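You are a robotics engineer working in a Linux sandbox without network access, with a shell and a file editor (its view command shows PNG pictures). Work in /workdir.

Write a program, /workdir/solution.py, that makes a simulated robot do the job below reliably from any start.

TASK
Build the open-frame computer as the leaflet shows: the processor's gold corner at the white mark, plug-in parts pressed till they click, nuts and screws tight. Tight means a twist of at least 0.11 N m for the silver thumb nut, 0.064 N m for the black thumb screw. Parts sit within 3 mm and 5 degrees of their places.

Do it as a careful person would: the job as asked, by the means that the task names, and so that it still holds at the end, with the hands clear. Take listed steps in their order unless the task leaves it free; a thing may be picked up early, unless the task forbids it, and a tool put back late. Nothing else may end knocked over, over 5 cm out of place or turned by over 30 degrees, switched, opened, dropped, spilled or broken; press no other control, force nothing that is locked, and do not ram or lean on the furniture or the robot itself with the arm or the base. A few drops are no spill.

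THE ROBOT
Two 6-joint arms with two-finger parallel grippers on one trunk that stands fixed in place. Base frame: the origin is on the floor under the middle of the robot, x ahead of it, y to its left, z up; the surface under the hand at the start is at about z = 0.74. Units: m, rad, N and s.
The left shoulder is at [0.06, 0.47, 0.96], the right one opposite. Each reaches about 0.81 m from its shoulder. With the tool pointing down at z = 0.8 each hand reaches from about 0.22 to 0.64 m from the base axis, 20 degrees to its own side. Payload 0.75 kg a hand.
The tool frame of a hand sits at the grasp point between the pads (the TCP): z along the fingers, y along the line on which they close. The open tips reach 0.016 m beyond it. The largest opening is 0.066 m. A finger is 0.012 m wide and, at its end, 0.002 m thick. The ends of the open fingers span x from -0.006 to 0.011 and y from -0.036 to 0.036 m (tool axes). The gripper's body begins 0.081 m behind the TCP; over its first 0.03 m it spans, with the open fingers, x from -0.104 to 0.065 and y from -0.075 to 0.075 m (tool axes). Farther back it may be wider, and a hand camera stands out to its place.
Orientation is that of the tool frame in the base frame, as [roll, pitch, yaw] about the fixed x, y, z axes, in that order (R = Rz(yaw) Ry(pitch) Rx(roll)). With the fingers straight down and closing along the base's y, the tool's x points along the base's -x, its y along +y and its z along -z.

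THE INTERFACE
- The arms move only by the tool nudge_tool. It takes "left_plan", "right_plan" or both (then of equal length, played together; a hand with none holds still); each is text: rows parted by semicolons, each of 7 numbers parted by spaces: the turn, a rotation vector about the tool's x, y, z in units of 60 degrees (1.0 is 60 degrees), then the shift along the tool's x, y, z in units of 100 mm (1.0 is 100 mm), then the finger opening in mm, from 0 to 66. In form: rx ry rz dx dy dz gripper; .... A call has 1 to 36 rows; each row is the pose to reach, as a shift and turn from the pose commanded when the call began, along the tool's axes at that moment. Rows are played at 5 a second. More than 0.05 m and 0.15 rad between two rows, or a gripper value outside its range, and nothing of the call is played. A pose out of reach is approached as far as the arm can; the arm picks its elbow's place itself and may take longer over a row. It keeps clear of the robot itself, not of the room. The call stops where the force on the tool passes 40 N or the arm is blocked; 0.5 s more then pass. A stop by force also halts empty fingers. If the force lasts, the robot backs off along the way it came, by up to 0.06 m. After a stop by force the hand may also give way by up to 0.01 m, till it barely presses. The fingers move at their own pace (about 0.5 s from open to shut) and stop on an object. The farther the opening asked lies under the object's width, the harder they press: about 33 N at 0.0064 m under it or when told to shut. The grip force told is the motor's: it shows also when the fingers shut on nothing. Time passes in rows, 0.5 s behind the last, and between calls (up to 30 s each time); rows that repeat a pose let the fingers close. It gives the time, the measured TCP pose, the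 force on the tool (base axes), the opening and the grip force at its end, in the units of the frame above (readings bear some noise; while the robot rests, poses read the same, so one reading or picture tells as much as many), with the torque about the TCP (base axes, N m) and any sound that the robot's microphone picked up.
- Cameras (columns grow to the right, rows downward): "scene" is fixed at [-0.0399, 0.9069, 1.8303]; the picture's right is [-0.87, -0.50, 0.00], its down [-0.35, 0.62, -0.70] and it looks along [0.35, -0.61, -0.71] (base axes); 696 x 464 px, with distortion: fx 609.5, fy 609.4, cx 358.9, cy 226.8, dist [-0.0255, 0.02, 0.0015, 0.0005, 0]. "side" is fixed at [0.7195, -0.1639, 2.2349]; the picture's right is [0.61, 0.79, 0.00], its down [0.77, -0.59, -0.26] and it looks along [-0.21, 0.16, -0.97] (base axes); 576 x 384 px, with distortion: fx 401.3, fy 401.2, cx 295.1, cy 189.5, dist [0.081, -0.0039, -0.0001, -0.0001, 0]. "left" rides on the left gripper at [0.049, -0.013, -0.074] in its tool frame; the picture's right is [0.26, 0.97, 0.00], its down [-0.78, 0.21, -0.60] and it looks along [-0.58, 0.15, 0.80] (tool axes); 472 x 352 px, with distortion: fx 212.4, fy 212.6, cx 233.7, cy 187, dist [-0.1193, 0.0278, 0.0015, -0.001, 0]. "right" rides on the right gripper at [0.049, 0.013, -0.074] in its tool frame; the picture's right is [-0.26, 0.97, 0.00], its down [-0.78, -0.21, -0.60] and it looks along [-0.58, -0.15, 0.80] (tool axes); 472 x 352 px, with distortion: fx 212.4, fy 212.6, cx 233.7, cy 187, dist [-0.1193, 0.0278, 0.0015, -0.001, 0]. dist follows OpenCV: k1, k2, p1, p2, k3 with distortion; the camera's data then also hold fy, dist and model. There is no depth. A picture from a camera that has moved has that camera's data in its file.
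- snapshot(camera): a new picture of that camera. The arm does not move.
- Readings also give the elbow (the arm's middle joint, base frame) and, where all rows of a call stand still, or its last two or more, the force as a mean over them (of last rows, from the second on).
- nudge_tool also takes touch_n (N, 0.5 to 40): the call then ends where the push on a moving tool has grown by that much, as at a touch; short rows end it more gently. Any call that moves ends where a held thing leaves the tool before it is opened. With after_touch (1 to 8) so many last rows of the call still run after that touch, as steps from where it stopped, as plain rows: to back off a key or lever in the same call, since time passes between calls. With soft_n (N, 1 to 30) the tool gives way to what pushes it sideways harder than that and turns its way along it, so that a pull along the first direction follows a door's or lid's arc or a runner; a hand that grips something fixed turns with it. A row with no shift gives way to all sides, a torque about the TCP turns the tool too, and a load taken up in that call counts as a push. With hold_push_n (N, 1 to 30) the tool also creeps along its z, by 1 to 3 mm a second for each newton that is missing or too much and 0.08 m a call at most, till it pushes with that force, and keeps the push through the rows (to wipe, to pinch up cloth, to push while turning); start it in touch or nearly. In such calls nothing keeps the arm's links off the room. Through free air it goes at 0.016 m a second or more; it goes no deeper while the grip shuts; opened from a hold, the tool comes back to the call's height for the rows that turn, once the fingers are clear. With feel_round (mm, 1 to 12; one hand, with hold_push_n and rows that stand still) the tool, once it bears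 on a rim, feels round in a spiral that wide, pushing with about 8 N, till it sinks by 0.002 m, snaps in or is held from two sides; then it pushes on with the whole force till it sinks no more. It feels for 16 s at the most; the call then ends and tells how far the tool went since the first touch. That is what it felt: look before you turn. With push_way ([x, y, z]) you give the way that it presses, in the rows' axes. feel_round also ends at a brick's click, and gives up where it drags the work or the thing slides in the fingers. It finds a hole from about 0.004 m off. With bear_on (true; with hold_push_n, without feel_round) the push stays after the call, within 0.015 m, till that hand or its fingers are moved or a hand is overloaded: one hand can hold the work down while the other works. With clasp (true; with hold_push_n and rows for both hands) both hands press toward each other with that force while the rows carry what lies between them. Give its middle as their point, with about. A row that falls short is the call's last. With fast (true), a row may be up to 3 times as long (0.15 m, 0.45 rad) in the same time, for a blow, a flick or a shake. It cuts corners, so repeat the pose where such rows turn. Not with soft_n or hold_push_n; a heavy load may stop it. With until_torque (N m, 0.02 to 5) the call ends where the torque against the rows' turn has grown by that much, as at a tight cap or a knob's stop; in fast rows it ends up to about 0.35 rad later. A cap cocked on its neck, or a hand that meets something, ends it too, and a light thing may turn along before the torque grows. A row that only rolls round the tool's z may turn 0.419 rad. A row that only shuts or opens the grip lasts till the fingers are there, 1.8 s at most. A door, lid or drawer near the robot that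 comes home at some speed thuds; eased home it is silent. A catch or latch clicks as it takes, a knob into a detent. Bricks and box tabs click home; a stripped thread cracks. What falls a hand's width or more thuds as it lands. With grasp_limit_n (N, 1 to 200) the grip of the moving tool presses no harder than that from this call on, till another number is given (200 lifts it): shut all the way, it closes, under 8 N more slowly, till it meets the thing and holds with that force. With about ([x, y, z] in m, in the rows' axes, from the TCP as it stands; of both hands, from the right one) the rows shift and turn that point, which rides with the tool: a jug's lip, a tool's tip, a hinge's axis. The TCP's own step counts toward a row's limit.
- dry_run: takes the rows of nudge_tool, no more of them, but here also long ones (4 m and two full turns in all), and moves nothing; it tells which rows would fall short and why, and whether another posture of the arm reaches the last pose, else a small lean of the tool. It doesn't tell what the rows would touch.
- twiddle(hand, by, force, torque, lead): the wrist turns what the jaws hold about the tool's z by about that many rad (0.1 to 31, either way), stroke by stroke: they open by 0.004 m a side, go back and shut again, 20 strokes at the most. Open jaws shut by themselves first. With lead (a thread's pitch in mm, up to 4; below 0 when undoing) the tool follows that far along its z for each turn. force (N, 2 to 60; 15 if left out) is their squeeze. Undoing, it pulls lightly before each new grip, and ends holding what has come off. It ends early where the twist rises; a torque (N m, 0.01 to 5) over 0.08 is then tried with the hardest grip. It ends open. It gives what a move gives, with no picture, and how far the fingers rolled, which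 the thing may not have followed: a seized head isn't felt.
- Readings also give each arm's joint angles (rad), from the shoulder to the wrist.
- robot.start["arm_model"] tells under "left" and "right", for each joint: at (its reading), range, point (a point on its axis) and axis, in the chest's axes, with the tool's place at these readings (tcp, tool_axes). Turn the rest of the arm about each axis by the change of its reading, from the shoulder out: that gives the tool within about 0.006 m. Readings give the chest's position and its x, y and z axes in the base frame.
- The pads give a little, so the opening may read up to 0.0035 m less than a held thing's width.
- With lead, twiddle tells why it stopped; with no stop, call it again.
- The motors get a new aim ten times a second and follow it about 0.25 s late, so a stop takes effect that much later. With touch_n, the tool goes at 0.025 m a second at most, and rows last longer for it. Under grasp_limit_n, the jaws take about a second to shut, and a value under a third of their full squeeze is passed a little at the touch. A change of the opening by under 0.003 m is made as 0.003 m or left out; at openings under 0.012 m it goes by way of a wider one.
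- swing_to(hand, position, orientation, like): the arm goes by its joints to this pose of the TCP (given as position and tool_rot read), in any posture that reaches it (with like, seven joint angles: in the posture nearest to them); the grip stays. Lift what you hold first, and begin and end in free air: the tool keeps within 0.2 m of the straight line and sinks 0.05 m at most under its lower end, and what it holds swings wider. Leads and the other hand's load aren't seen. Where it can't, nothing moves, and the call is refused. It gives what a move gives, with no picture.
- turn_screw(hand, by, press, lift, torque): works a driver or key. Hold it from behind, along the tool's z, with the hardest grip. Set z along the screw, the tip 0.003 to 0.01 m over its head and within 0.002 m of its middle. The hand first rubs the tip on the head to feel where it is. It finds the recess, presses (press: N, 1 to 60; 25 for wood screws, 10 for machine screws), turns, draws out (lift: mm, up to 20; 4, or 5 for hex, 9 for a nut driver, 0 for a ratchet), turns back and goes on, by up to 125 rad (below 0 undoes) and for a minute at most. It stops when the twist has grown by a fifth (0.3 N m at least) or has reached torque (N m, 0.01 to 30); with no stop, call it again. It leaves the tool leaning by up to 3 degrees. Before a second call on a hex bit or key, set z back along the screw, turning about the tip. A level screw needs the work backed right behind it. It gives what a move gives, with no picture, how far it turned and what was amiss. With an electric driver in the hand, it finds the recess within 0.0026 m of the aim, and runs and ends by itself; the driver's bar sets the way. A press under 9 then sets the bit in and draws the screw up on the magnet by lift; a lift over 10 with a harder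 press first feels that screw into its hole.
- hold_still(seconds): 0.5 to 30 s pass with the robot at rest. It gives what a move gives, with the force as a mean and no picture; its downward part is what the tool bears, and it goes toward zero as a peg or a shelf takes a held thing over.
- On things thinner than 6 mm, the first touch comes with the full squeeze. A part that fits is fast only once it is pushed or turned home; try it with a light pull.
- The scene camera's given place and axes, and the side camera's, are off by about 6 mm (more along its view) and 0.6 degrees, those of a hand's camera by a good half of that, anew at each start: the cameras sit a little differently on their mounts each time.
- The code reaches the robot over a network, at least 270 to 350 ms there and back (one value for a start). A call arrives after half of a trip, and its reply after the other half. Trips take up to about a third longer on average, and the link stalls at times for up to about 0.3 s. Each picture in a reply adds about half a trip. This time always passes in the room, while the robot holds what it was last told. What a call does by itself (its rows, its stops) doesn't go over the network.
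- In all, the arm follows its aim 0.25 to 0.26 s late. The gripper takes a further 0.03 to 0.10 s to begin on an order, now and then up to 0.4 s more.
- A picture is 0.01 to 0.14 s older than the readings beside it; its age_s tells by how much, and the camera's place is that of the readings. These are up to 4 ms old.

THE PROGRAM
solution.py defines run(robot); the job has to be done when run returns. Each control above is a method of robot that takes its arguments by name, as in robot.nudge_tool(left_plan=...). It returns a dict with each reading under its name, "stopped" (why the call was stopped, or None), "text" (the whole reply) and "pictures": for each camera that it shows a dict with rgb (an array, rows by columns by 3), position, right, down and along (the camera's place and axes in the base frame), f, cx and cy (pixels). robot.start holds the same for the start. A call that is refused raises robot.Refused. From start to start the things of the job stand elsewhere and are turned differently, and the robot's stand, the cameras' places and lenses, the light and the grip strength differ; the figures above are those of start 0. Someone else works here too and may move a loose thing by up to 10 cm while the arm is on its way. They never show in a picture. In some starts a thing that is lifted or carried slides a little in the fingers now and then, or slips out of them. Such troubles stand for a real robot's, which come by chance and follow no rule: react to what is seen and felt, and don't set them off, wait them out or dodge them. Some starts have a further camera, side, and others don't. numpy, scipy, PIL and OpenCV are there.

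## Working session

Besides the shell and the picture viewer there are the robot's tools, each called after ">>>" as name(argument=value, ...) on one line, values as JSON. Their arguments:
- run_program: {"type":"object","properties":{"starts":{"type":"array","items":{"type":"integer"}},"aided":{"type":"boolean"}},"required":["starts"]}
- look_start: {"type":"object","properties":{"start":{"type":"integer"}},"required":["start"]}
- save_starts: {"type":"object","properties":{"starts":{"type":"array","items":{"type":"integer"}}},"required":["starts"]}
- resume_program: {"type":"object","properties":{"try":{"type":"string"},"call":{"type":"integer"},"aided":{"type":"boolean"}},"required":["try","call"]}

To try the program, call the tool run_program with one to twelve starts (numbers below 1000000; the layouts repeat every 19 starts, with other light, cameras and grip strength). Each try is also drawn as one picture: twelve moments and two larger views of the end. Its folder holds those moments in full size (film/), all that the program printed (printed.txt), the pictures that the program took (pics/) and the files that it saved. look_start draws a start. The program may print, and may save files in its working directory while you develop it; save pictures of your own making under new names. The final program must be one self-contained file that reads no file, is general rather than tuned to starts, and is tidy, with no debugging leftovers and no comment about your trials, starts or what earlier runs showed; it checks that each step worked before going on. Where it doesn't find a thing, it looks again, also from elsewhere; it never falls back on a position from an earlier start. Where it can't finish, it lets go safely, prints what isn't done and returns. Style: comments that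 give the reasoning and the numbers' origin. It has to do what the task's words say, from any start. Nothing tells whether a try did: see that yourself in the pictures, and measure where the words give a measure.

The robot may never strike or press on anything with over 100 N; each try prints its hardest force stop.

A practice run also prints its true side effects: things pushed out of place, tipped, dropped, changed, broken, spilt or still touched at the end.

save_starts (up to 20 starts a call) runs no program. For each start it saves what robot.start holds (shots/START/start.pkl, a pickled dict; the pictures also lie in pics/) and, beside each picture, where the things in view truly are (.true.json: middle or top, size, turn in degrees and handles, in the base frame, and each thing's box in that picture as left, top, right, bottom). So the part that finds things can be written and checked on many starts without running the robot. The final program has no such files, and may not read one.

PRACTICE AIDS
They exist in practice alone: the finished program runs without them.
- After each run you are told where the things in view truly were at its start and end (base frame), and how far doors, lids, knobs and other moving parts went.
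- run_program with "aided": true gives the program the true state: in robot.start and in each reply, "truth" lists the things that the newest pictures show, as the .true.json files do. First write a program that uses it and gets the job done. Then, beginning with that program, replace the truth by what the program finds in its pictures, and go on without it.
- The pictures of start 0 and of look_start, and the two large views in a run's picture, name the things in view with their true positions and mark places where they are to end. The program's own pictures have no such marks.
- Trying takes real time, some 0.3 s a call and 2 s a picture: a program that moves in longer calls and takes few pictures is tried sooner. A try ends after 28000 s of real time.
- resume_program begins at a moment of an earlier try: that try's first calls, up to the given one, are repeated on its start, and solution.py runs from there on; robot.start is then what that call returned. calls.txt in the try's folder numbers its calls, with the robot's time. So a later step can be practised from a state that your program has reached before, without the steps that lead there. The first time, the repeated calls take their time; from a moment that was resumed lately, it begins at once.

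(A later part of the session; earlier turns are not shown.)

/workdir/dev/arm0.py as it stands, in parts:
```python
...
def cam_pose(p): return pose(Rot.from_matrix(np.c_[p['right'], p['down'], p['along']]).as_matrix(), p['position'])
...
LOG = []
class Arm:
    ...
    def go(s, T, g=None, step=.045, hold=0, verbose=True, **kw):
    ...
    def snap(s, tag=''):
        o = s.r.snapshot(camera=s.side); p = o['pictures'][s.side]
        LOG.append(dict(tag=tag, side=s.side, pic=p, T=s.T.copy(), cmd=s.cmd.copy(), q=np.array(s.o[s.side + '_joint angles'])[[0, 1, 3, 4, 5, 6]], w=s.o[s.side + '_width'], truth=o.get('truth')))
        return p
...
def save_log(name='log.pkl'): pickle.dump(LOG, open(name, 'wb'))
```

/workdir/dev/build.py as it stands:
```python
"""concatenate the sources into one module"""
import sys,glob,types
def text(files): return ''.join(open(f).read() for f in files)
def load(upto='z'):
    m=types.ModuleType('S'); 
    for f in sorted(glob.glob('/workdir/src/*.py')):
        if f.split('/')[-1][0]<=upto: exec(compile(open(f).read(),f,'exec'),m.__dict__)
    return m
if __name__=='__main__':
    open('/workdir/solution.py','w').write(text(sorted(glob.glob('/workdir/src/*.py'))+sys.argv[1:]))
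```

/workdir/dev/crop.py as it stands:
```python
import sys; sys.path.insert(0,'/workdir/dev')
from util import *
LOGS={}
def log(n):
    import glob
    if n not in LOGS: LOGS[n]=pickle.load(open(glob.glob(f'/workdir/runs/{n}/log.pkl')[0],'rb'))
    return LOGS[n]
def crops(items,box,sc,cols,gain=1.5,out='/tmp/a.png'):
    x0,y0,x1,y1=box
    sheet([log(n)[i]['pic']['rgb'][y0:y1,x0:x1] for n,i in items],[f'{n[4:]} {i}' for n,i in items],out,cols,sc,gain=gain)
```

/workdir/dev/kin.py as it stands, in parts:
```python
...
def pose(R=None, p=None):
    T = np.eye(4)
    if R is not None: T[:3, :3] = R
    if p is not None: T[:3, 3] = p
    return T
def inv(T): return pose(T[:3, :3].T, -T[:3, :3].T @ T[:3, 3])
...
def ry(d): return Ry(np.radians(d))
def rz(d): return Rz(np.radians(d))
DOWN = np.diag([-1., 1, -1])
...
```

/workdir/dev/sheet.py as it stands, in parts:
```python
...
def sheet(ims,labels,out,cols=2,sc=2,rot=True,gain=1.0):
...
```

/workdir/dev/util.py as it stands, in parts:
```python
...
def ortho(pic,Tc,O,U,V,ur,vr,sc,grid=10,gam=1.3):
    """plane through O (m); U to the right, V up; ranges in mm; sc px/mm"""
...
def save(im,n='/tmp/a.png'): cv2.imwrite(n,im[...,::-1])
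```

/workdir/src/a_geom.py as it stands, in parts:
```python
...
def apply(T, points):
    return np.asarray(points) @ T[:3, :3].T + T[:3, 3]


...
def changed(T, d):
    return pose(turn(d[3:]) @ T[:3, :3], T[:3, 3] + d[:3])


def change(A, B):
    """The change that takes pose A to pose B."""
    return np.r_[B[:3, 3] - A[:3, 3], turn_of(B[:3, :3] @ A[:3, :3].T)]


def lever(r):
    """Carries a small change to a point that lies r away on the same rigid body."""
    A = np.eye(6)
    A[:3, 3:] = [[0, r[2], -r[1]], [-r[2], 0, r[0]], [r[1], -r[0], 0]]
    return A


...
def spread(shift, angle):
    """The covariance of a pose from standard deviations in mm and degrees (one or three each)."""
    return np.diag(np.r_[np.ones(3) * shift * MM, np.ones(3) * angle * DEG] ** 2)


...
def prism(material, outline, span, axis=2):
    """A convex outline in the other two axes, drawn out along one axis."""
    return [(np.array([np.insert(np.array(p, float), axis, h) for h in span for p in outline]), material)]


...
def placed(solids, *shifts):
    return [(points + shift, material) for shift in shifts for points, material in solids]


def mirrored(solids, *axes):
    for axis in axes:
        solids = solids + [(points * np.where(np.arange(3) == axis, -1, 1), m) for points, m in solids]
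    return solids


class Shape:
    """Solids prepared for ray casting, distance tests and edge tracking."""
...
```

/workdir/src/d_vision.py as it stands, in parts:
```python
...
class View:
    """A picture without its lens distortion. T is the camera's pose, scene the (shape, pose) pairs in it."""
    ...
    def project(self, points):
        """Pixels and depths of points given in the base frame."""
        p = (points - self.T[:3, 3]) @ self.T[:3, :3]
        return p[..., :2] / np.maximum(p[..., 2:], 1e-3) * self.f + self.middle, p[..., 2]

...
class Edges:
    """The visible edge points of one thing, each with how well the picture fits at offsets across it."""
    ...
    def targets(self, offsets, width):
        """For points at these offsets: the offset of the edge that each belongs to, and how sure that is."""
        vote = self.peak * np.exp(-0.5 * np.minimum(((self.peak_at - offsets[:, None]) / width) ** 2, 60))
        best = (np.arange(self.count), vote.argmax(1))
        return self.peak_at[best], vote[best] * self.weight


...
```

View /tmp/a.png

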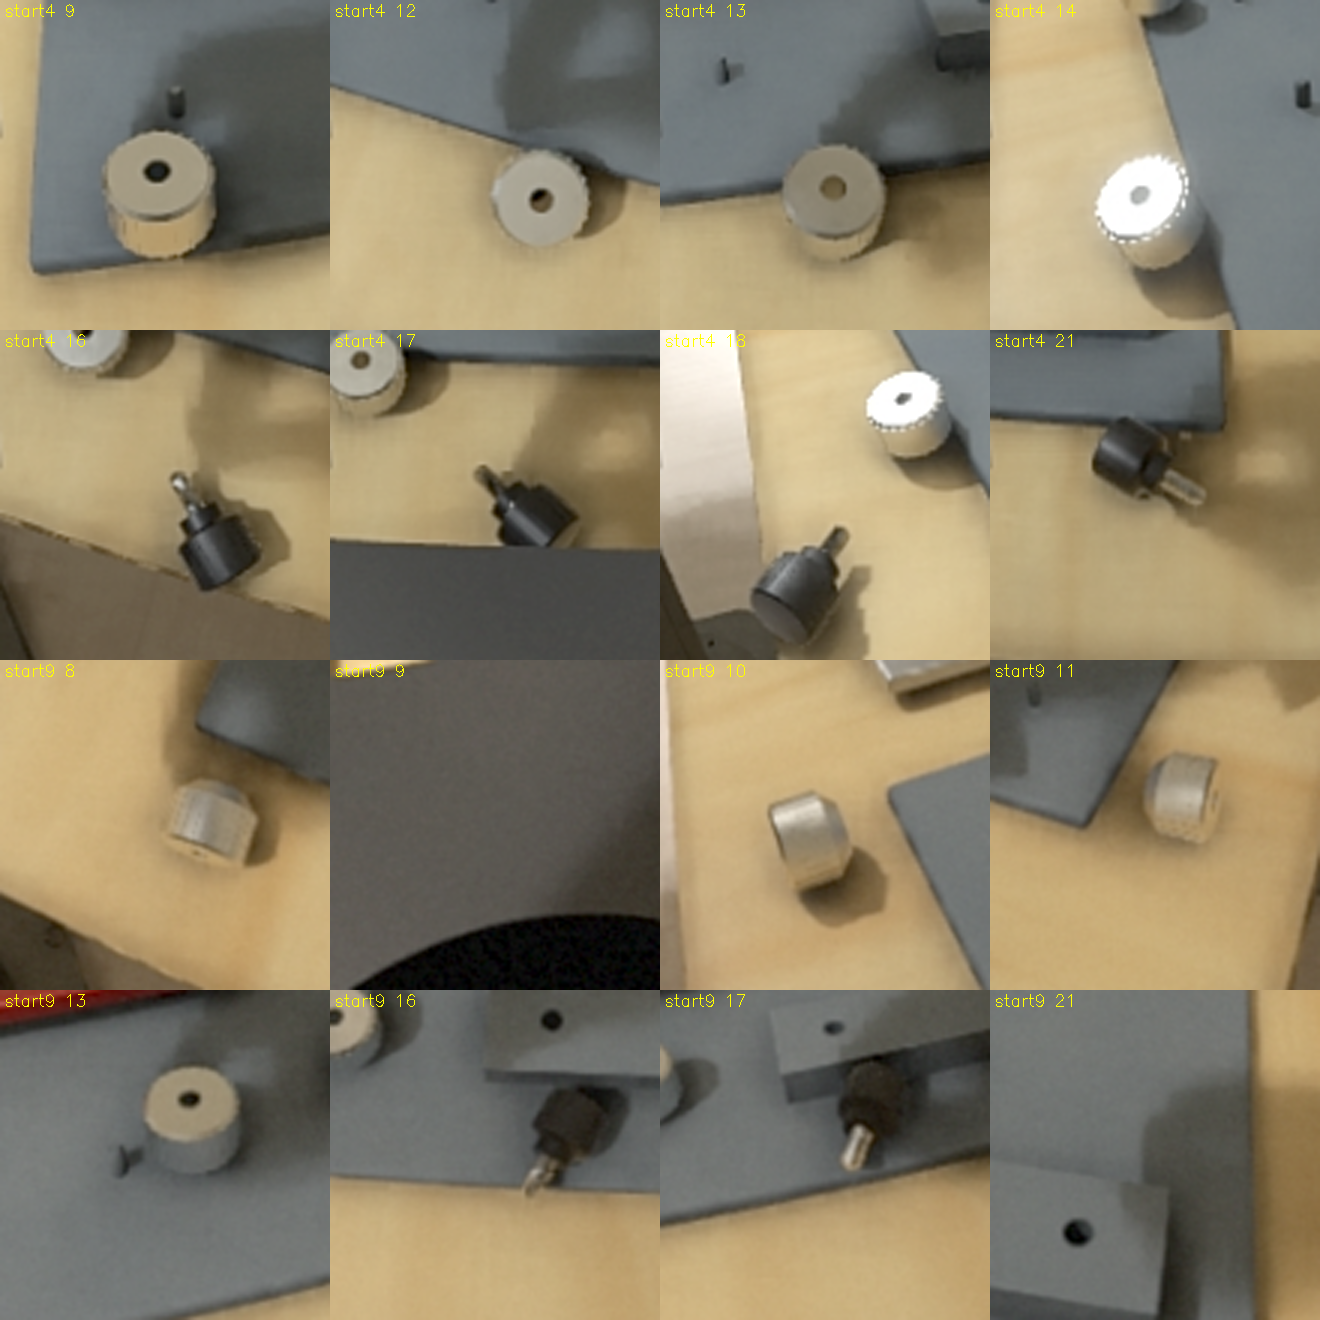

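View /tmp/b.png

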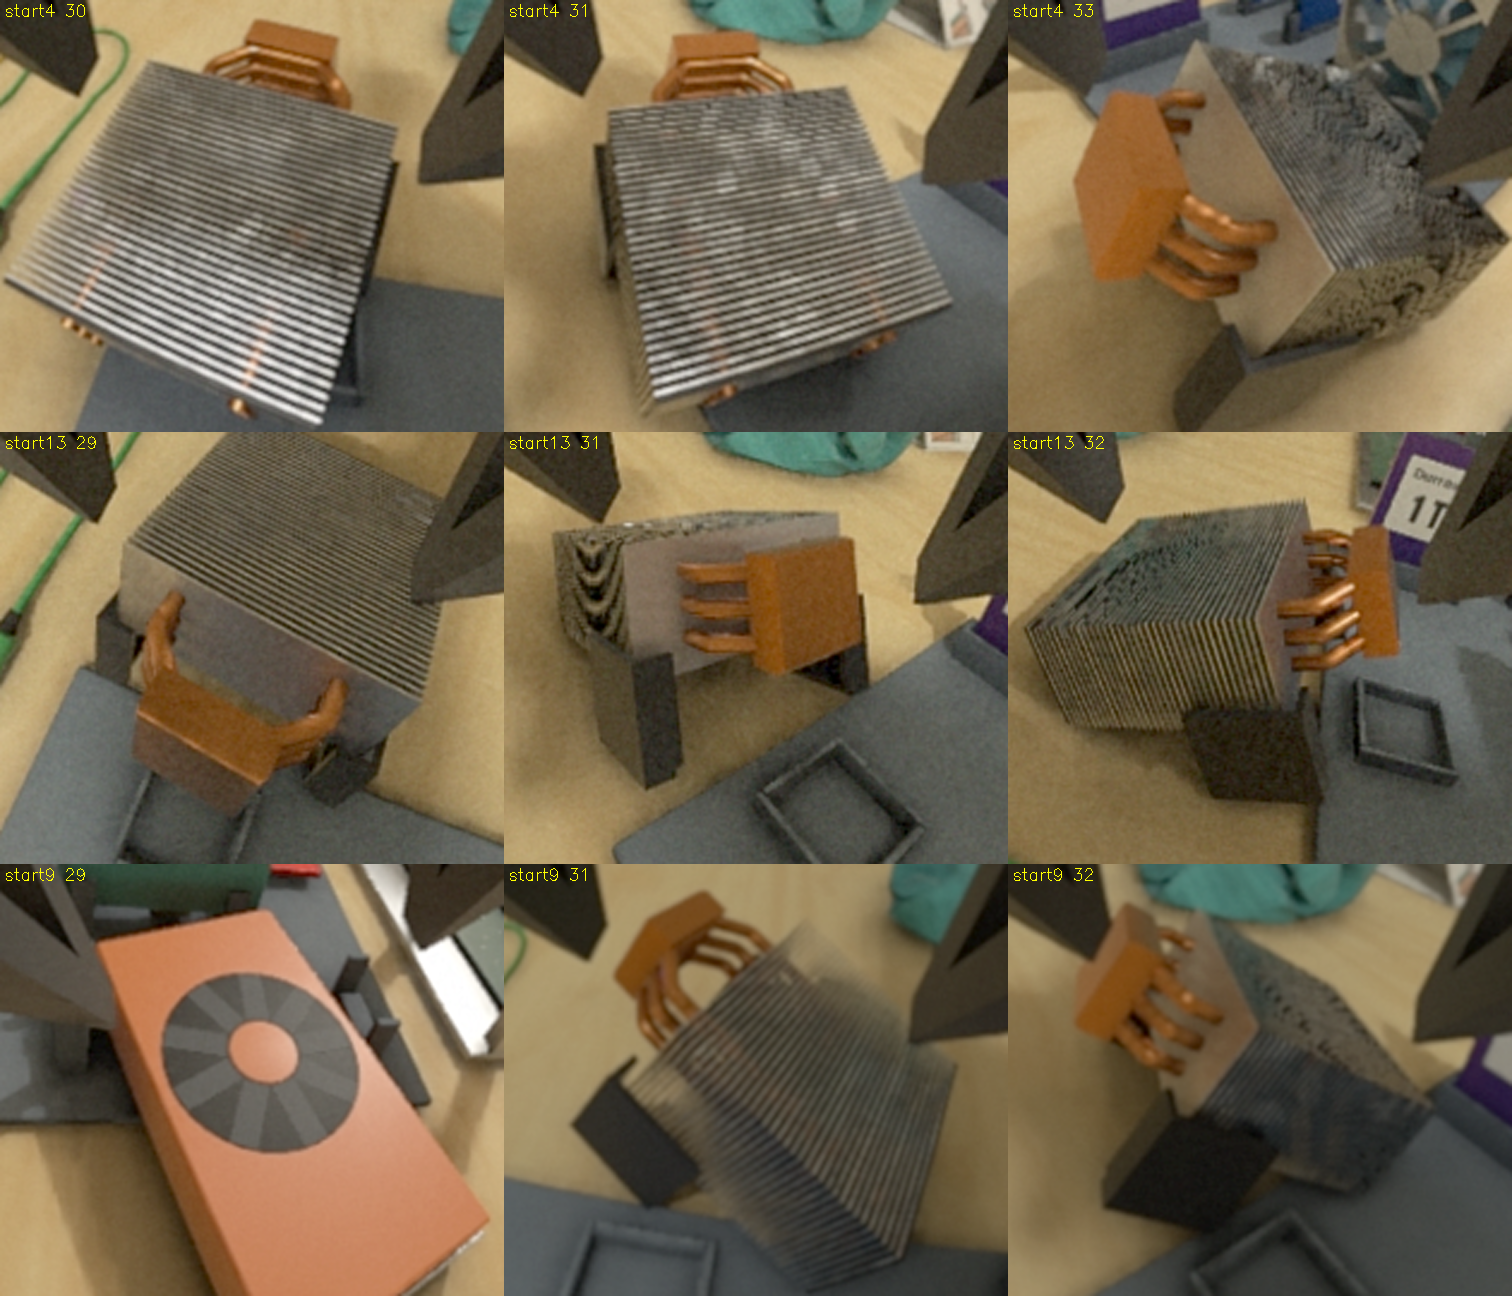

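```bash
cd /workdir; cat > /tmp/t.py <<'E'
import sys; sys.path.insert(0,'/workdir/dev')
from crop import *
L=log('005_start13')
ims=[]
for i in (0,6,1,7):
    im=L[i]['pic']['rgb']; im=(255*(im/255.)**(1/2.)).astype(np.uint8)
    im=cv2.resize(im,None,fx=2,fy=2,interpolation=cv2.INTER_CUBIC)[160:]
    for u in range(0,472,20):
        for v in range(80,352,20): cv2.circle(im,(u*2,v*2-160),1,(255,0,255),-1)
        if u%40==0: cv2.putText(im,str(u),(u*2-10,12),0,.4,(0,0,255),1)
    for v in range(80,352,20): cv2.putText(im,str(v),(0,v*2-156),0,.4,(255,255,0),1)
    ims.append(im)
save(np.vstack([np.hstack(ims[:2]),np.hstack(ims[2:])]))
E
python3 /tmp/t.py
```

```text
(no output)
```

View /tmp/a.png

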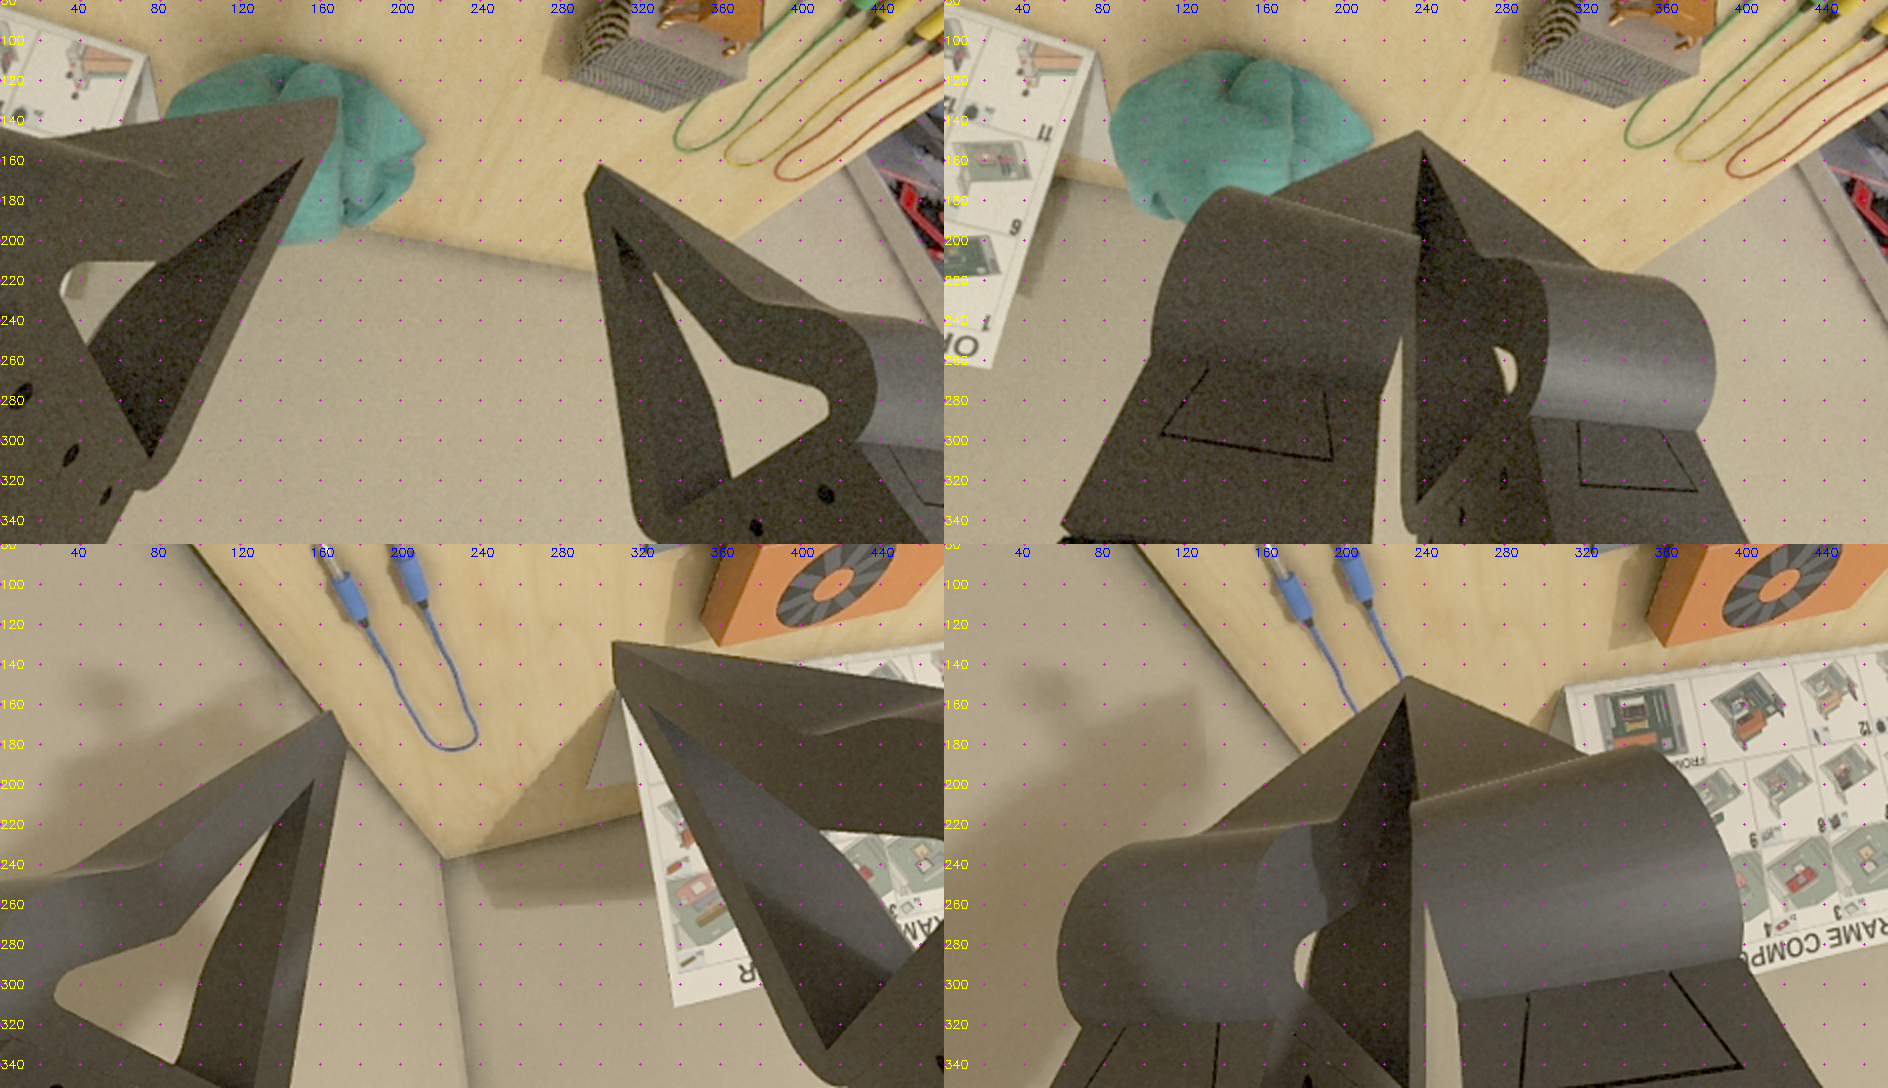

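```bash
cd /workdir; cat > dev/e3.py <<'E'
def run(robot):
    R = Arm(robot, 'right'); L = Arm(robot, 'left')
    c = np.array([.36, -.08, 1.05])
    R.go(pose(DOWN, c - [0, .1, .0]))
    # left camera looks along -y at the right hand
    Rl = rz(-90) @ ry(-45) @ DOWN
    L.go(pose(DOWN, [.36, .25, 1.1]))
    L.go(pose(Rl, [.36, .08, 1.09]))
    for yaw in (0, 45, 90, 135, 90, 0, -45, -90):
        for g in ((66, 0) if yaw in (0, 90) else (66,)):
            R.go(pose(rz(yaw) @ DOWN, c - [0, .04, 0.03]), g, hold=3)
            L.snap('hand'); LOG[-1]['other'] = R.T.copy(); LOG[-1]['ow'] = g
    save_log()
E
cat dev/kin.py dev/arm0.py dev/e3.py > solution.py
cat > /tmp/t.py <<'E'
import sys; sys.path.insert(0,'/workdir/dev')
from crop import *
ims=[]
for side,i in(('left',0),('right',1)):
    l=log('005_start13')[i]; Xc=inv(l['T'])@cam_pose(l['pic']); print(Xc)
    for sg in(-1,1):
        ims.append(ortho(l['pic'],Xc,[0,sg*.033,0],[1,0,0],[0,0,1],(-40,45),(-75,25),5,gam=2.))
save(np.hstack(ims))
E
python3 /tmp/t.py
```

```text
[[ 0.255 -0.775 -0.578  0.049]
 [ 0.967  0.205  0.152 -0.013]
 [ 0.    -0.597  0.802 -0.074]
 [ 0.     0.     0.     1.   ]]
[[-0.255 -0.776 -0.577  0.049]
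 [ 0.967 -0.205 -0.152  0.012]
 [-0.    -0.596  0.803 -0.073]
 [ 0.     0.     0.     1.   ]]
```

>>> run_program(starts=[13])

```text
start 13: the program ran to its end; ended at 42 s after 27 calls; force stops 0; side effects: none; picture: runs/006_start13/film.png
truly, at the start (base frame, m): processor middle [0.285, 0.389, 0.756], turned -87.0 degrees; red socket frame middle [0.362, -0.255, 0.757], turned -90.0 degrees; cooler fan middle [0.41, 0.391, 0.792], turned -87.0 degrees; silver thumb nut middle [0.292, -0.215, 0.753], turned -90.0 degrees; silver thumb nut middle [0.247, -0.255, 0.747], turned -137.0 degrees; gold heat shield middle [0.345, 0.392, 0.752], turned -87.0 degrees; memory module middle [0.355, 0.297, 0.765], turned -87.0 degrees; memory module middle [0.358, 0.249, 0.765], turned -87.0 degrees; tower cooler middle [0.593, 0.4, 0.776], turned 88.0 degrees; sound card middle [0.439, -0.328, 0.8], turned -90.0 degrees; graphics card middle [0.591, -0.262, 0.762], turned 87.0 degrees; black thumb screw middle [0.263, -0.304, 0.753], turned 63.0 degrees; black thumb screw middle [0.345, -0.397, 0.753], turned 46.0 degrees; purple system disk middle [0.507, 0.271, 0.796], turned -87.0 degrees; open computer frame middle [0.407, 0.01, 0.801], turned -90.0 degrees; card holder middle [0.412, -0.3, 0.761], turned -90.0 degrees
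truly, at the end (base frame, m): processor middle [0.285, 0.389, 0.756], turned -87.0 degrees; red socket frame middle [0.362, -0.255, 0.757], turned -90.0 degrees; cooler fan middle [0.41, 0.391, 0.792], turned -87.0 degrees; silver thumb nut middle [0.292, -0.215, 0.753], turned -90.0 degrees; silver thumb nut middle [0.247, -0.255, 0.747], turned -137.0 degrees; gold heat shield middle [0.345, 0.392, 0.752], turned -87.0 degrees; memory module middle [0.355, 0.297, 0.765], turned -87.0 degrees; memory module middle [0.358, 0.249, 0.765], turned -87.0 degrees; tower cooler middle [0.593, 0.4, 0.776], turned 88.0 degrees; sound card middle [0.439, -0.328, 0.8], turned -90.0 degrees; graphics card middle [0.591, -0.262, 0.762], turned 87.0 degrees; black thumb screw middle [0.263, -0.304, 0.753], turned 63.0 degrees; black thumb screw middle [0.345, -0.397, 0.753], turned 46.0 degrees; purple system disk middle [0.507, 0.271, 0.796], turned -87.0 degrees; open computer frame middle [0.407, 0.01, 0.801], turned -90.0 degrees; card holder middle [0.412, -0.3, 0.761], turned -90.0 degrees
right t 0.9 cmd [ 0.36 -0.18  1.05] err mm [ 0.7 -1.1 -3.8] deg [ 0.49  0.4  -0.04] F [-2.3, -3.5, -3.7] w 0.066  
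left t 2.6 cmd [0.36 0.25 1.1 ] err mm [-1.6  0.  -6.4] deg [-0.61  0.92 -0.09] F [-1.9, -0.6, -5.1] w 0.066  
left t 6.0 cmd [0.36 0.08 1.09] err mm [-4.1  3.  -0.7] deg [ 0.28  0.48 -0.21] F [-7.4, 4.3, -2.7] w 0.066  
right t 7.9 cmd [ 0.36 -0.12  1.02] err mm [-0.2 -2.8  0.4] deg [0.21 0.11 0.09] F [-7.6, -8.9, -3.8] w 0.066  
right t 10.4 cmd [ 0.36 -0.12  1.02] err mm [ 0.6 -2.5  0.8] deg [ 0.21 -0.11  0.09] F [-5.0, -5.6, -1.6] w 0.0  
right t 13.5 cmd [ 0.36 -0.12  1.02] err mm [ 1.2 -1.   0.6] deg [ 0.15 -0.17  0.62] F [-0.9, -1.0, 0.0] w 0.066  
right t 16.6 cmd [ 0.36 -0.12  1.02] err mm [ 1.1 -1.3 -0.1] deg [0.09 0.17 0.81] F [-3.4, -3.2, -0.5] w 0.066  
right t 19.3 cmd [ 0.36 -0.12  1.02] err mm [ 1.4 -1.4  0. ] deg [0.21 0.23 0.41] F [-2.3, -3.9, -1.8] w 0.0  
right t 22.5 cmd [ 0.36 -0.12  1.02] err mm [ 0.8 -0.7  0.1] deg [-0.04  0.29  0.61] F [0.6, 0.5, 1.9] w 0.066  
right t 25.6 cmd [ 0.36 -0.12  1.02] err mm [ 0.6 -0.5  0.1] deg [ 0.21  0.11 -0.28] F [-1.9, -3.7, -1.4] w 0.066  
right t 28.1 cmd [ 0.36 -0.12  1.02] err mm [ 0.6 -0.8  0.1] deg [ 0.09  0.23 -0.1 ] F [-1.2, -3.0, -1.1] w 0.0  
right t 32.5 cmd [ 0.36 -0.12  1.02] err mm [ 0.4 -0.5  0.4] deg [ 0.21 -0.11 -0.02] F [-2.5, -4.0, -1.0] w 0.066  
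right t 35.0 cmd [ 0.36 -0.12  1.02] err mm [-0.3 -0.9  0.6] deg [ 0.26 -0.   -0.02] F [-5.1, -6.5, -3.5] w 0.0  
right t 38.1 cmd [ 0.36 -0.12  1.02] err mm [1.  0.2 0.2] deg [-0.09 -0.23 -0.1 ] F [1.9, -0.4, 0.3] w 0.0657  
right t 41.2 cmd [ 0.36 -0.12  1.02] err mm [0.8 0.  0.2] deg [-0.21 -0.11 -0.58] F [-1.9, -2.7, -1.2] w 0.0657
```

View /tmp/a.png

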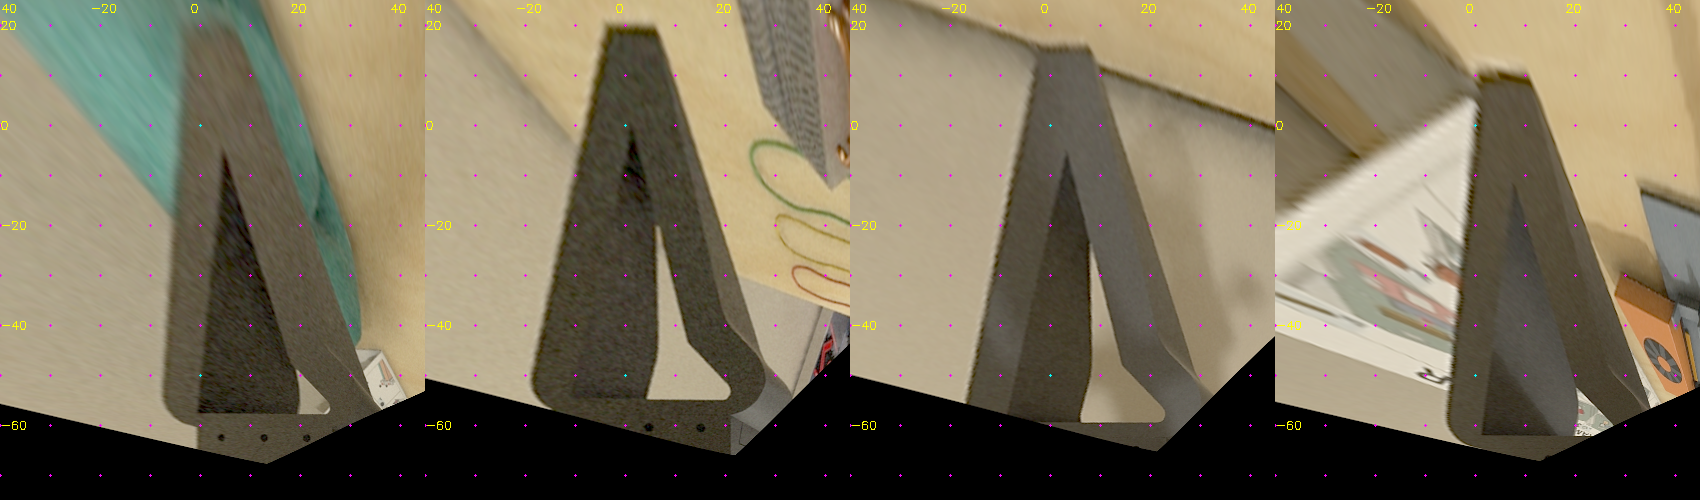

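```bash
cd /workdir; cat > /tmp/t.py <<'E'
import sys; sys.path.insert(0,'/workdir/dev')
from crop import *
L=log('006_start13')
ims=[]
for i,U in((1,[1,0,0]),(3,[0,1,0]),(9,[1,0,0])):
    l=L[i]; Xc=inv(l['other'])@cam_pose(l['pic']); print(i,l['ow'],Xc[:3,3])
    ims.append(ortho(l['pic'],Xc,[0,0,0],U if i!=9 else [0,1,0],[0,0,-1],(-120,100),(-30,200),2.6,gam=2.))
save(np.hstack(ims))
E
python3 /tmp/t.py
```

```text
1 0 [ 0.017  0.29  -0.089]
3 66 [-0.289  0.021 -0.09 ]
9 0 [ 0.014  0.289 -0.089]
```

View /tmp/a.png

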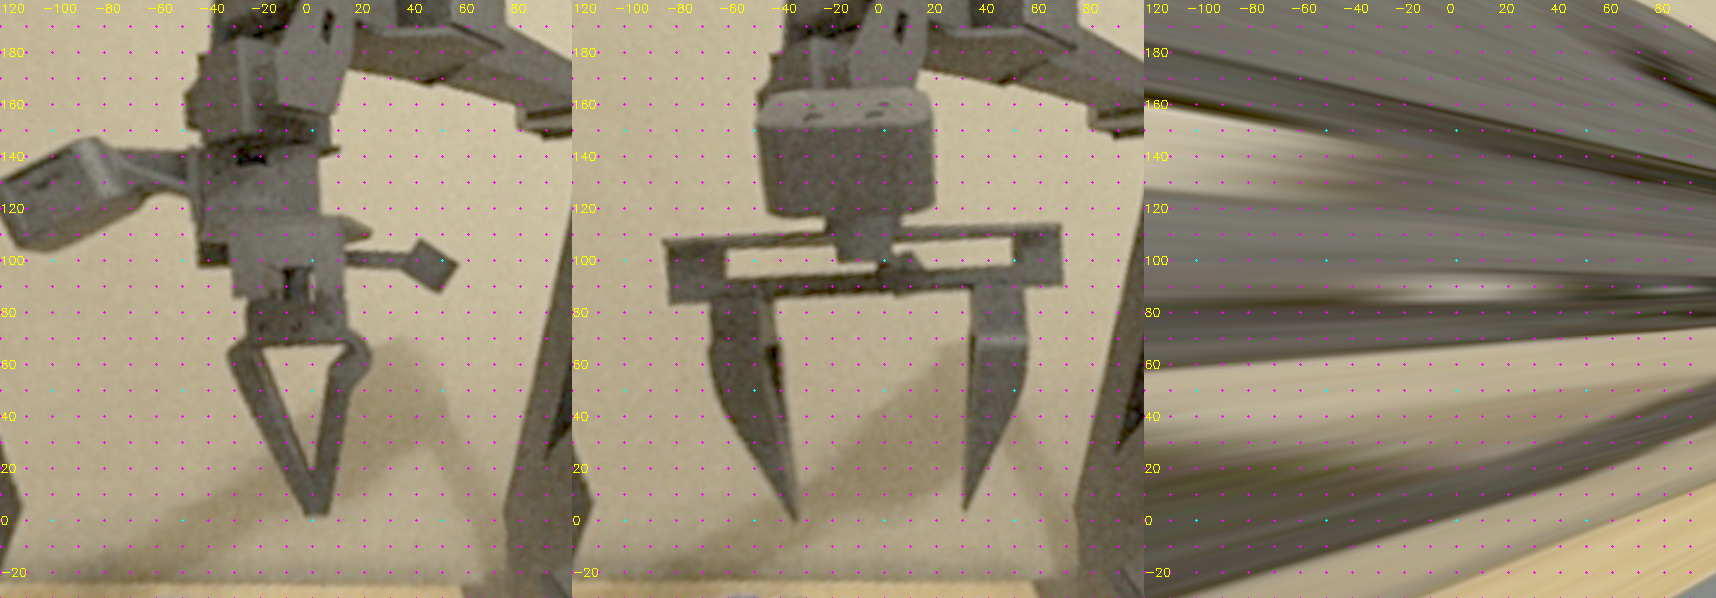

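```bash
cd /workdir; mkdir -p dev/m; cat > dev/m/frame.txt <<'E'
(box('metal', (~-80, ~184), (-137.5, 187.5), (0, ~6))
 + box('board', (~-70, ~176), (~-100, ~146), (~11, ZB))
 + box('grey', ~24, ~24, (ZB, ZS)) + box('gold', ~18, ~18, (ZS, ZS + 0.2))
 + mirrored(box('white', (GI, GO), (GE, GO), (ZS, ZG)) + box('white', (GE, GI), (GI, GO), (ZS, ZG)), 0, 1)
 + mirrored(rod('metal', (0, SY), ~5, (ZB, ~17)) + rod('metal', (0, SY), 2, (17, ~31), sides=12), 1)
 + prism('white', [(~-39, ~40), (~-22, ~40), (~-39, ~23)], (ZB, ZB + 0.2))
 + placed(rod('white', (~-45, ~30), ~3, (ZB, ~19), sides=12) + box('grey', (~-64, ~-54), (~25, ~35), (ZB, ~18)), *[(0, -CP * k, 0) for k in range(7)])
 + placed(box('blue', ~11, ~40, (ZB, ~16)) + mirrored(box('black', ~14, (MI, ~43), (ZB, MZ)) + mirrored(box('black', (~11.5, ~14), (~31, MI), (ZB, MZ)), 0), 1), (~55, ~0, 0))
 + placed(mirrored(box('white', (PI, PO), ~50, (ZB, PZ)), 0) + mirrored(box('white', PI, (~48, ~50), (ZB, PZ)), 1) + box('grey', PI, 48, (ZB, ZB + 2)), (~94, ~-9, 0))
 + placed(mirrored(box('white', (PI, PO), ~17, (ZB, PZ)), 0) + mirrored(box('white', PI, (~15, ~17), (ZB, PZ)), 1) + box('grey', PI, 15, (ZB, ZB + 2)), (~161, ~-42, 0))
 + placed(mirrored(box('white', ~70, (DI, ~4.5), (ZB, ~20)), 1) + box('grey', 68, DI, (ZB, ZB + 2)) + mirrored(box('white', (~67.5, ~71), ~2, (ZB, ~28)), 0), (DX, ~96, 0), (DX, ~121, 0))
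 + box('metal', (~116, ~156), (~86, ~126), (ZB, ~19))
 + box('metal', (~-62, ~44), (~-102, ~-84), (ZB, ~45))
 + placed(mirrored(box('black', KL, (KI, KO), (6, KZ)), 1) + mirrored(box('black', (~36, KL), KI, (6, KZ)), 0), (~114, ~166, 0))
 + placed(box('metal', (~70, ~183), ~9, (~111, 123)) + box('metal', (~70, ~79), ~4.5, (6, 111)) + box('metal', (~174, ~183), ~4.5, (6, 111))
          + rod('black', (~100, ~0), ~2, (123, 123.1), sides=12) + rod('black', (~167, ~0), ~2, (123, 123.1), sides=12), (0, ~-116, 0))
 + placed(rod('white', (0, 0), ~3.5, (ZB, ~14), sides=12), (~-63, ~-71, 0), (~71, ~-71, 0), (~170, ~-71, 0), (~68, ~137, 0), (~-63, ~137, 0), (~170, ~137, 0)))
#ZB=~13;ZS=~16;GI=~20.5;GO=~24;GE=~12;ZG=~19;SY=~45;CP=~13.3;MI=~40.5;MZ=~20;PI=~2;PO=~5;PZ=~21;DI=~2;DX=~5;KL=~41;KI=~4;KO=~8;KZ=~26
E
cat > dev/fitm.py <<'E'
import sys,re,time; sys.path.insert(0,'/workdir/dev')
from crop import log,save,sheet
import build,numpy as np,cv2,pickle
S=build.load('d'); np.set_printoptions(precision=2,suppress=True,linewidth=170)
class PM:
    def __init__(s,name):
        s.name=name; t=open(f'/workdir/dev/m/{name}.txt').read()
        s.parts=re.split(r'~(-?\d+\.?\d*)',t); s.p=np.array([float(x) for x in s.parts[1::2]]); s.p0=s.p.copy(); s.shape=S.Shape(s.solids(s.p))
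    def text(s,p,fmt='%r',sd=None):
        o=list(s.parts); o[1::2]=[fmt%float(x)+('?' if sd is not None and sd[i]>.5 else '') for i,x in enumerate(p)]; return ''.join(o)
    def solids(s,p,**kw):
        t=s.text(p); body,_,defs=t.partition('#'); env=dict(S.__dict__); env.update(W=66.); env.update(kw); exec(defs.strip(),env); return eval(body,env)
    def dverts(s,**kw):
        V=lambda p: np.vstack([a for a,_ in s.solids(p,**kw)])*1e-3
        v0=V(s.p); return np.stack([(V(s.p+np.eye(len(s.p))[i]*.01)-v0)/.01 for i in range(len(s.p))],-1)
    def store(s): open(f'/workdir/dev/m/{s.name}.txt','w').write(s.text(s.p,'~%.1f'))
def overlay(v,names=None,sc=2,gam=1.4,fits=None):
    im=(255*(v.rgb/255.)**(1/gam)).astype(np.uint8); im=cv2.resize(im,None,fx=sc,fy=sc,interpolation=cv2.INTER_CUBIC)
    for n in names or v.scene:
        e=S.Edges(v,n,v.scene[n][1],.5,3000)
        if e.count==0: continue
        t,su=e.targets(np.zeros(e.count),1.)
        for p,ok in zip(e.pixels,su/e.weight):
            x,y=((p+.5)*sc-.5).round().astype(int); im[y:y+2,x:x+2]=(0,255,255) if ok>.25 else (255,0,255)
    return im
def around(v,name,im,sc,size):
    sh,T=v.scene[name]; c=(v.project(S.apply(T,sh.centre))[0]*sc).astype(int); h=size//2
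    im=np.pad(im,((size,size),(size,size),(0,0))); c=np.clip(c,0,np.array(im.shape[1::-1])-2*size)+size
    return im[c[1]-h:c[1]+h,c[0]-h:c[0]+h]
def bundle(pm,views,name,rounds=(1,1,.7,.5,.5),sd=2.,cov=None,shape_kw=None):
    cov=S.spread(5,3) if cov is None else cov
    for step in rounds:
        n=len(pm.p); H=np.eye(n)/sd**2; g=(pm.p0-pm.p)/sd**2; back=[]; q=[]; dV=pm.dverts()
        for v in views:
            sh=S.Shape(pm.solids(pm.p,**shape_kw(v))) if shape_kw else pm.shape
            T=v.scene[name][1]; v.scene[name]=(sh,T); e=S.Edges(v,name,T,step,1500)
            if e.count<8: back.append(None); continue
            t,w=e.targets(np.zeros(e.count),2.2*step); q.append(w.sum()/e.weight.sum()); w=w/1.6**2
            en=sh.edge_ends[e.index]; a=sh.edge_share[e.index][:,None,None]
            Js=np.einsum('nd,ndp->np',e.pull@T[:3,:3],dV[en[:,0]]*(1-a)+dV[en[:,1]]*a)
            T0=getattr(v,'T0',T); P=np.linalg.inv(cov)
            A=(e.J.T*w)@e.J+P; B=(e.J.T*w)@Js; b=(e.J.T*w)@t-P@S.change(T0,T); Ai=np.linalg.inv(A)
            H+=(Js.T*w)@Js-B.T@Ai@B; g+=(Js.T*w)@t-B.T@Ai@b; back.append((Ai,B,b))
        dp=np.linalg.solve(H,g); pm.p=pm.p+dp; pm.shape=S.Shape(pm.solids(pm.p))
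        for v,k in zip(views,back):
            sh=S.Shape(pm.solids(pm.p,**shape_kw(v))) if shape_kw else pm.shape
            v.scene[name]=(sh,S.changed(v.scene[name][1],k[0]@(k[2]-k[1]@dp)) if k else v.scene[name][1])
        print('step',step,'q %.3f'%np.mean(q),'dp %.2f'%np.abs(dp).max(),end=' | ')
    print(); print(pm.text(pm.p,'%.1f',np.sqrt(np.diag(np.linalg.inv(H)))))
TABLE=S.Shape(S.box('wood',(210,950),(-800,800),(700,740)))
E
cat > dev/m/finger.txt <<'E'
mirrored(placed([(np.array([(~-3.5, 0, 16), (~8, 0, 16), (~-3.5, 2, 16), (~8, 2, 16), (~-15, ~4, -52), (~25, ~3.5, -42), (25, 4, -52), (~24, ~24, -36), (-15, 26, -36), (25, 27, -52), (-15, 27, -52)]), 'hand')]
 + rod('hand', (~21, ~-51), ~9, (~4, ~27), axis=1) + box('hand', (~-9, ~26), (~6, ~26), (-72, -52)), (0, W / 2, 0)), 1)
#
E
cat > /tmp/t.py <<'E'
import sys; sys.path.insert(0,'/workdir/dev')
from fitm import *
pm=PM('finger'); views=[]
def XN(side):
    sg=-1 if side=='left' else 1
    return S.pose(S.Rotation.from_matrix(np.c_[[-.2553*sg,.9668,0],[-.776,-.2052*sg,-.5966],[-.577,-.152*sg,.8024]]).as_matrix(),[.0487,.0127*sg,-.0737])
items=[]
for n in('005_start4','005_start13','005_start9'):
    for i in range(8): l=log(n)[i]; items.append((l['pic'],l['side'],l['w']))
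for s in range(19):
    st=pickle.load(open(f'/workdir/shots/{s}/start.pkl','rb'))
    for side in('left','right'): items.append((st['pictures'][side],side,.066))
for pic,side,w in items:
    v=S.View(pic); v.T=XN(side); v.w=w*1000; v.T0=np.eye(4); v.side=side
    v.scene={'hand':(S.Shape(pm.solids(pm.p,W=v.w)),np.eye(4))}; views.append(v)
cov=S.lever(-XN('left')[:3,3])@S.spread(2.5,.4)@S.lever(-XN('left')[:3,3]).T
S.SHINY[0]=False
bundle(pm,views,'hand',(3,3,3,2,2,1,1,.7,.5,.5),sd=3,cov=cov,shape_kw=lambda v:dict(W=v.w)); pm.store()
D=np.array([S.change(np.eye(4),v.scene['hand'][1])*[1e3,1e3,1e3,57.3,57.3,57.3] for v in views]); print(D[:24]); print(D[24:].mean(0),D[24:].std(0))
sheet([overlay(views[i],sc=1,gam=2)[150:] for i in(8,9,12,14,30,33)],range(6),'/tmp/a.png',3,1,rot=False)
E
time python3 /tmp/t.py
```

```text
step 3 q 0.300 dp 4.64 | step 3 q 0.375 dp 4.04 | step 3 q 0.408 dp 1.48 | step 2 q 0.423 dp 3.08 | step 2 q 0.447 dp 4.29 | step 1 q 0.366 dp 1.95 | step 1 q 0.378 dp 1.49 | step 0.7 q 0.342 dp 1.50 | step 0.5 q 0.320 dp 1.15 | step 0.5 q 0.321 dp 0.47 | 
mirrored(placed([(np.array([(-0.8, 0, 16), (10.7, 0, 16), (-3.5?, 2, 16), (10.2, 2, 16), (-23.9, 6.4, -52), (27.9, 3.7, -42), (25, 4, -52), (20.8, 24.4?, -36), (-15, 26, -36), (25, 27, -52), (-15, 27, -52)]), 'hand')]
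 + rod('hand', (22.5, -49.5), 8.1, (4.5, 26.8), axis=1) + box('hand', (-12.9, 27.0), (5.6, 25.4), (-72, -52)), (0, W / 2, 0)), 1)
#

[[ 1.03  0.4  -3.61 -0.62  0.26  0.48]
 [ 3.37 -4.19 -2.88  0.49  0.35 -1.17]
 [ 1.16  0.26 -3.2   0.11  0.39  0.51]
 [ 3.31 -3.94 -2.05  0.74  0.16 -0.57]
 [ 0.08  0.7  -1.26 -0.15  0.88 -0.13]
 [ 3.1  -3.76 -0.17  1.23  0.51  0.33]
 [-0.74  0.76 -0.49 -0.24  0.99 -0.27]
 [ 2.68 -1.51  0.98  0.5   1.13  0.31]
 [-3.1  -0.24 -0.31  0.27 -0.16  0.3 ]
 [-1.71  1.2  -2.31  0.06 -0.04  0.12]
 [-2.76 -0.5  -0.66  0.1  -0.32  0.23]
 [-1.68  0.99 -2.4  -0.15  0.17 -0.25]
 [-2.09 -0.22 -0.99  0.18 -0.6   1.6 ]
 [-1.13  0.81 -3.37 -0.63 -0.21 -1.75]
 [-5.2   1.7   2.72  0.12 -0.15  0.21]
 [-3.13  0.48 -0.85  0.17  0.01 -0.45]
 [-0.43  1.27 -1.8   0.24  0.25  0.46]
 [-3.53 -2.36  1.54  1.39 -0.83 -0.78]
 [-0.29  1.04 -1.94 -0.14 -0.45 -0.17]
 [-4.04 -2.74  1.1   0.76 -0.53  0.34]
 [-0.62  1.26 -0.26 -0.2   0.07 -0.01]
 [-3.58 -2.68  0.58  0.45 -0.54 -0.35]
 [ 0.72 -0.53 -3.52 -0.16 -0.19 -0.34]
 [-1.45  0.74 -2.31  0.01 -0.22  0.02]]
[-0.84 -0.26 -1.69  0.    0.01  0.11] [2.48 1.65 1.33 0.45 0.44 0.56]
real	0m20.462s
user	0m20.170s
sys	0m0.697s
```

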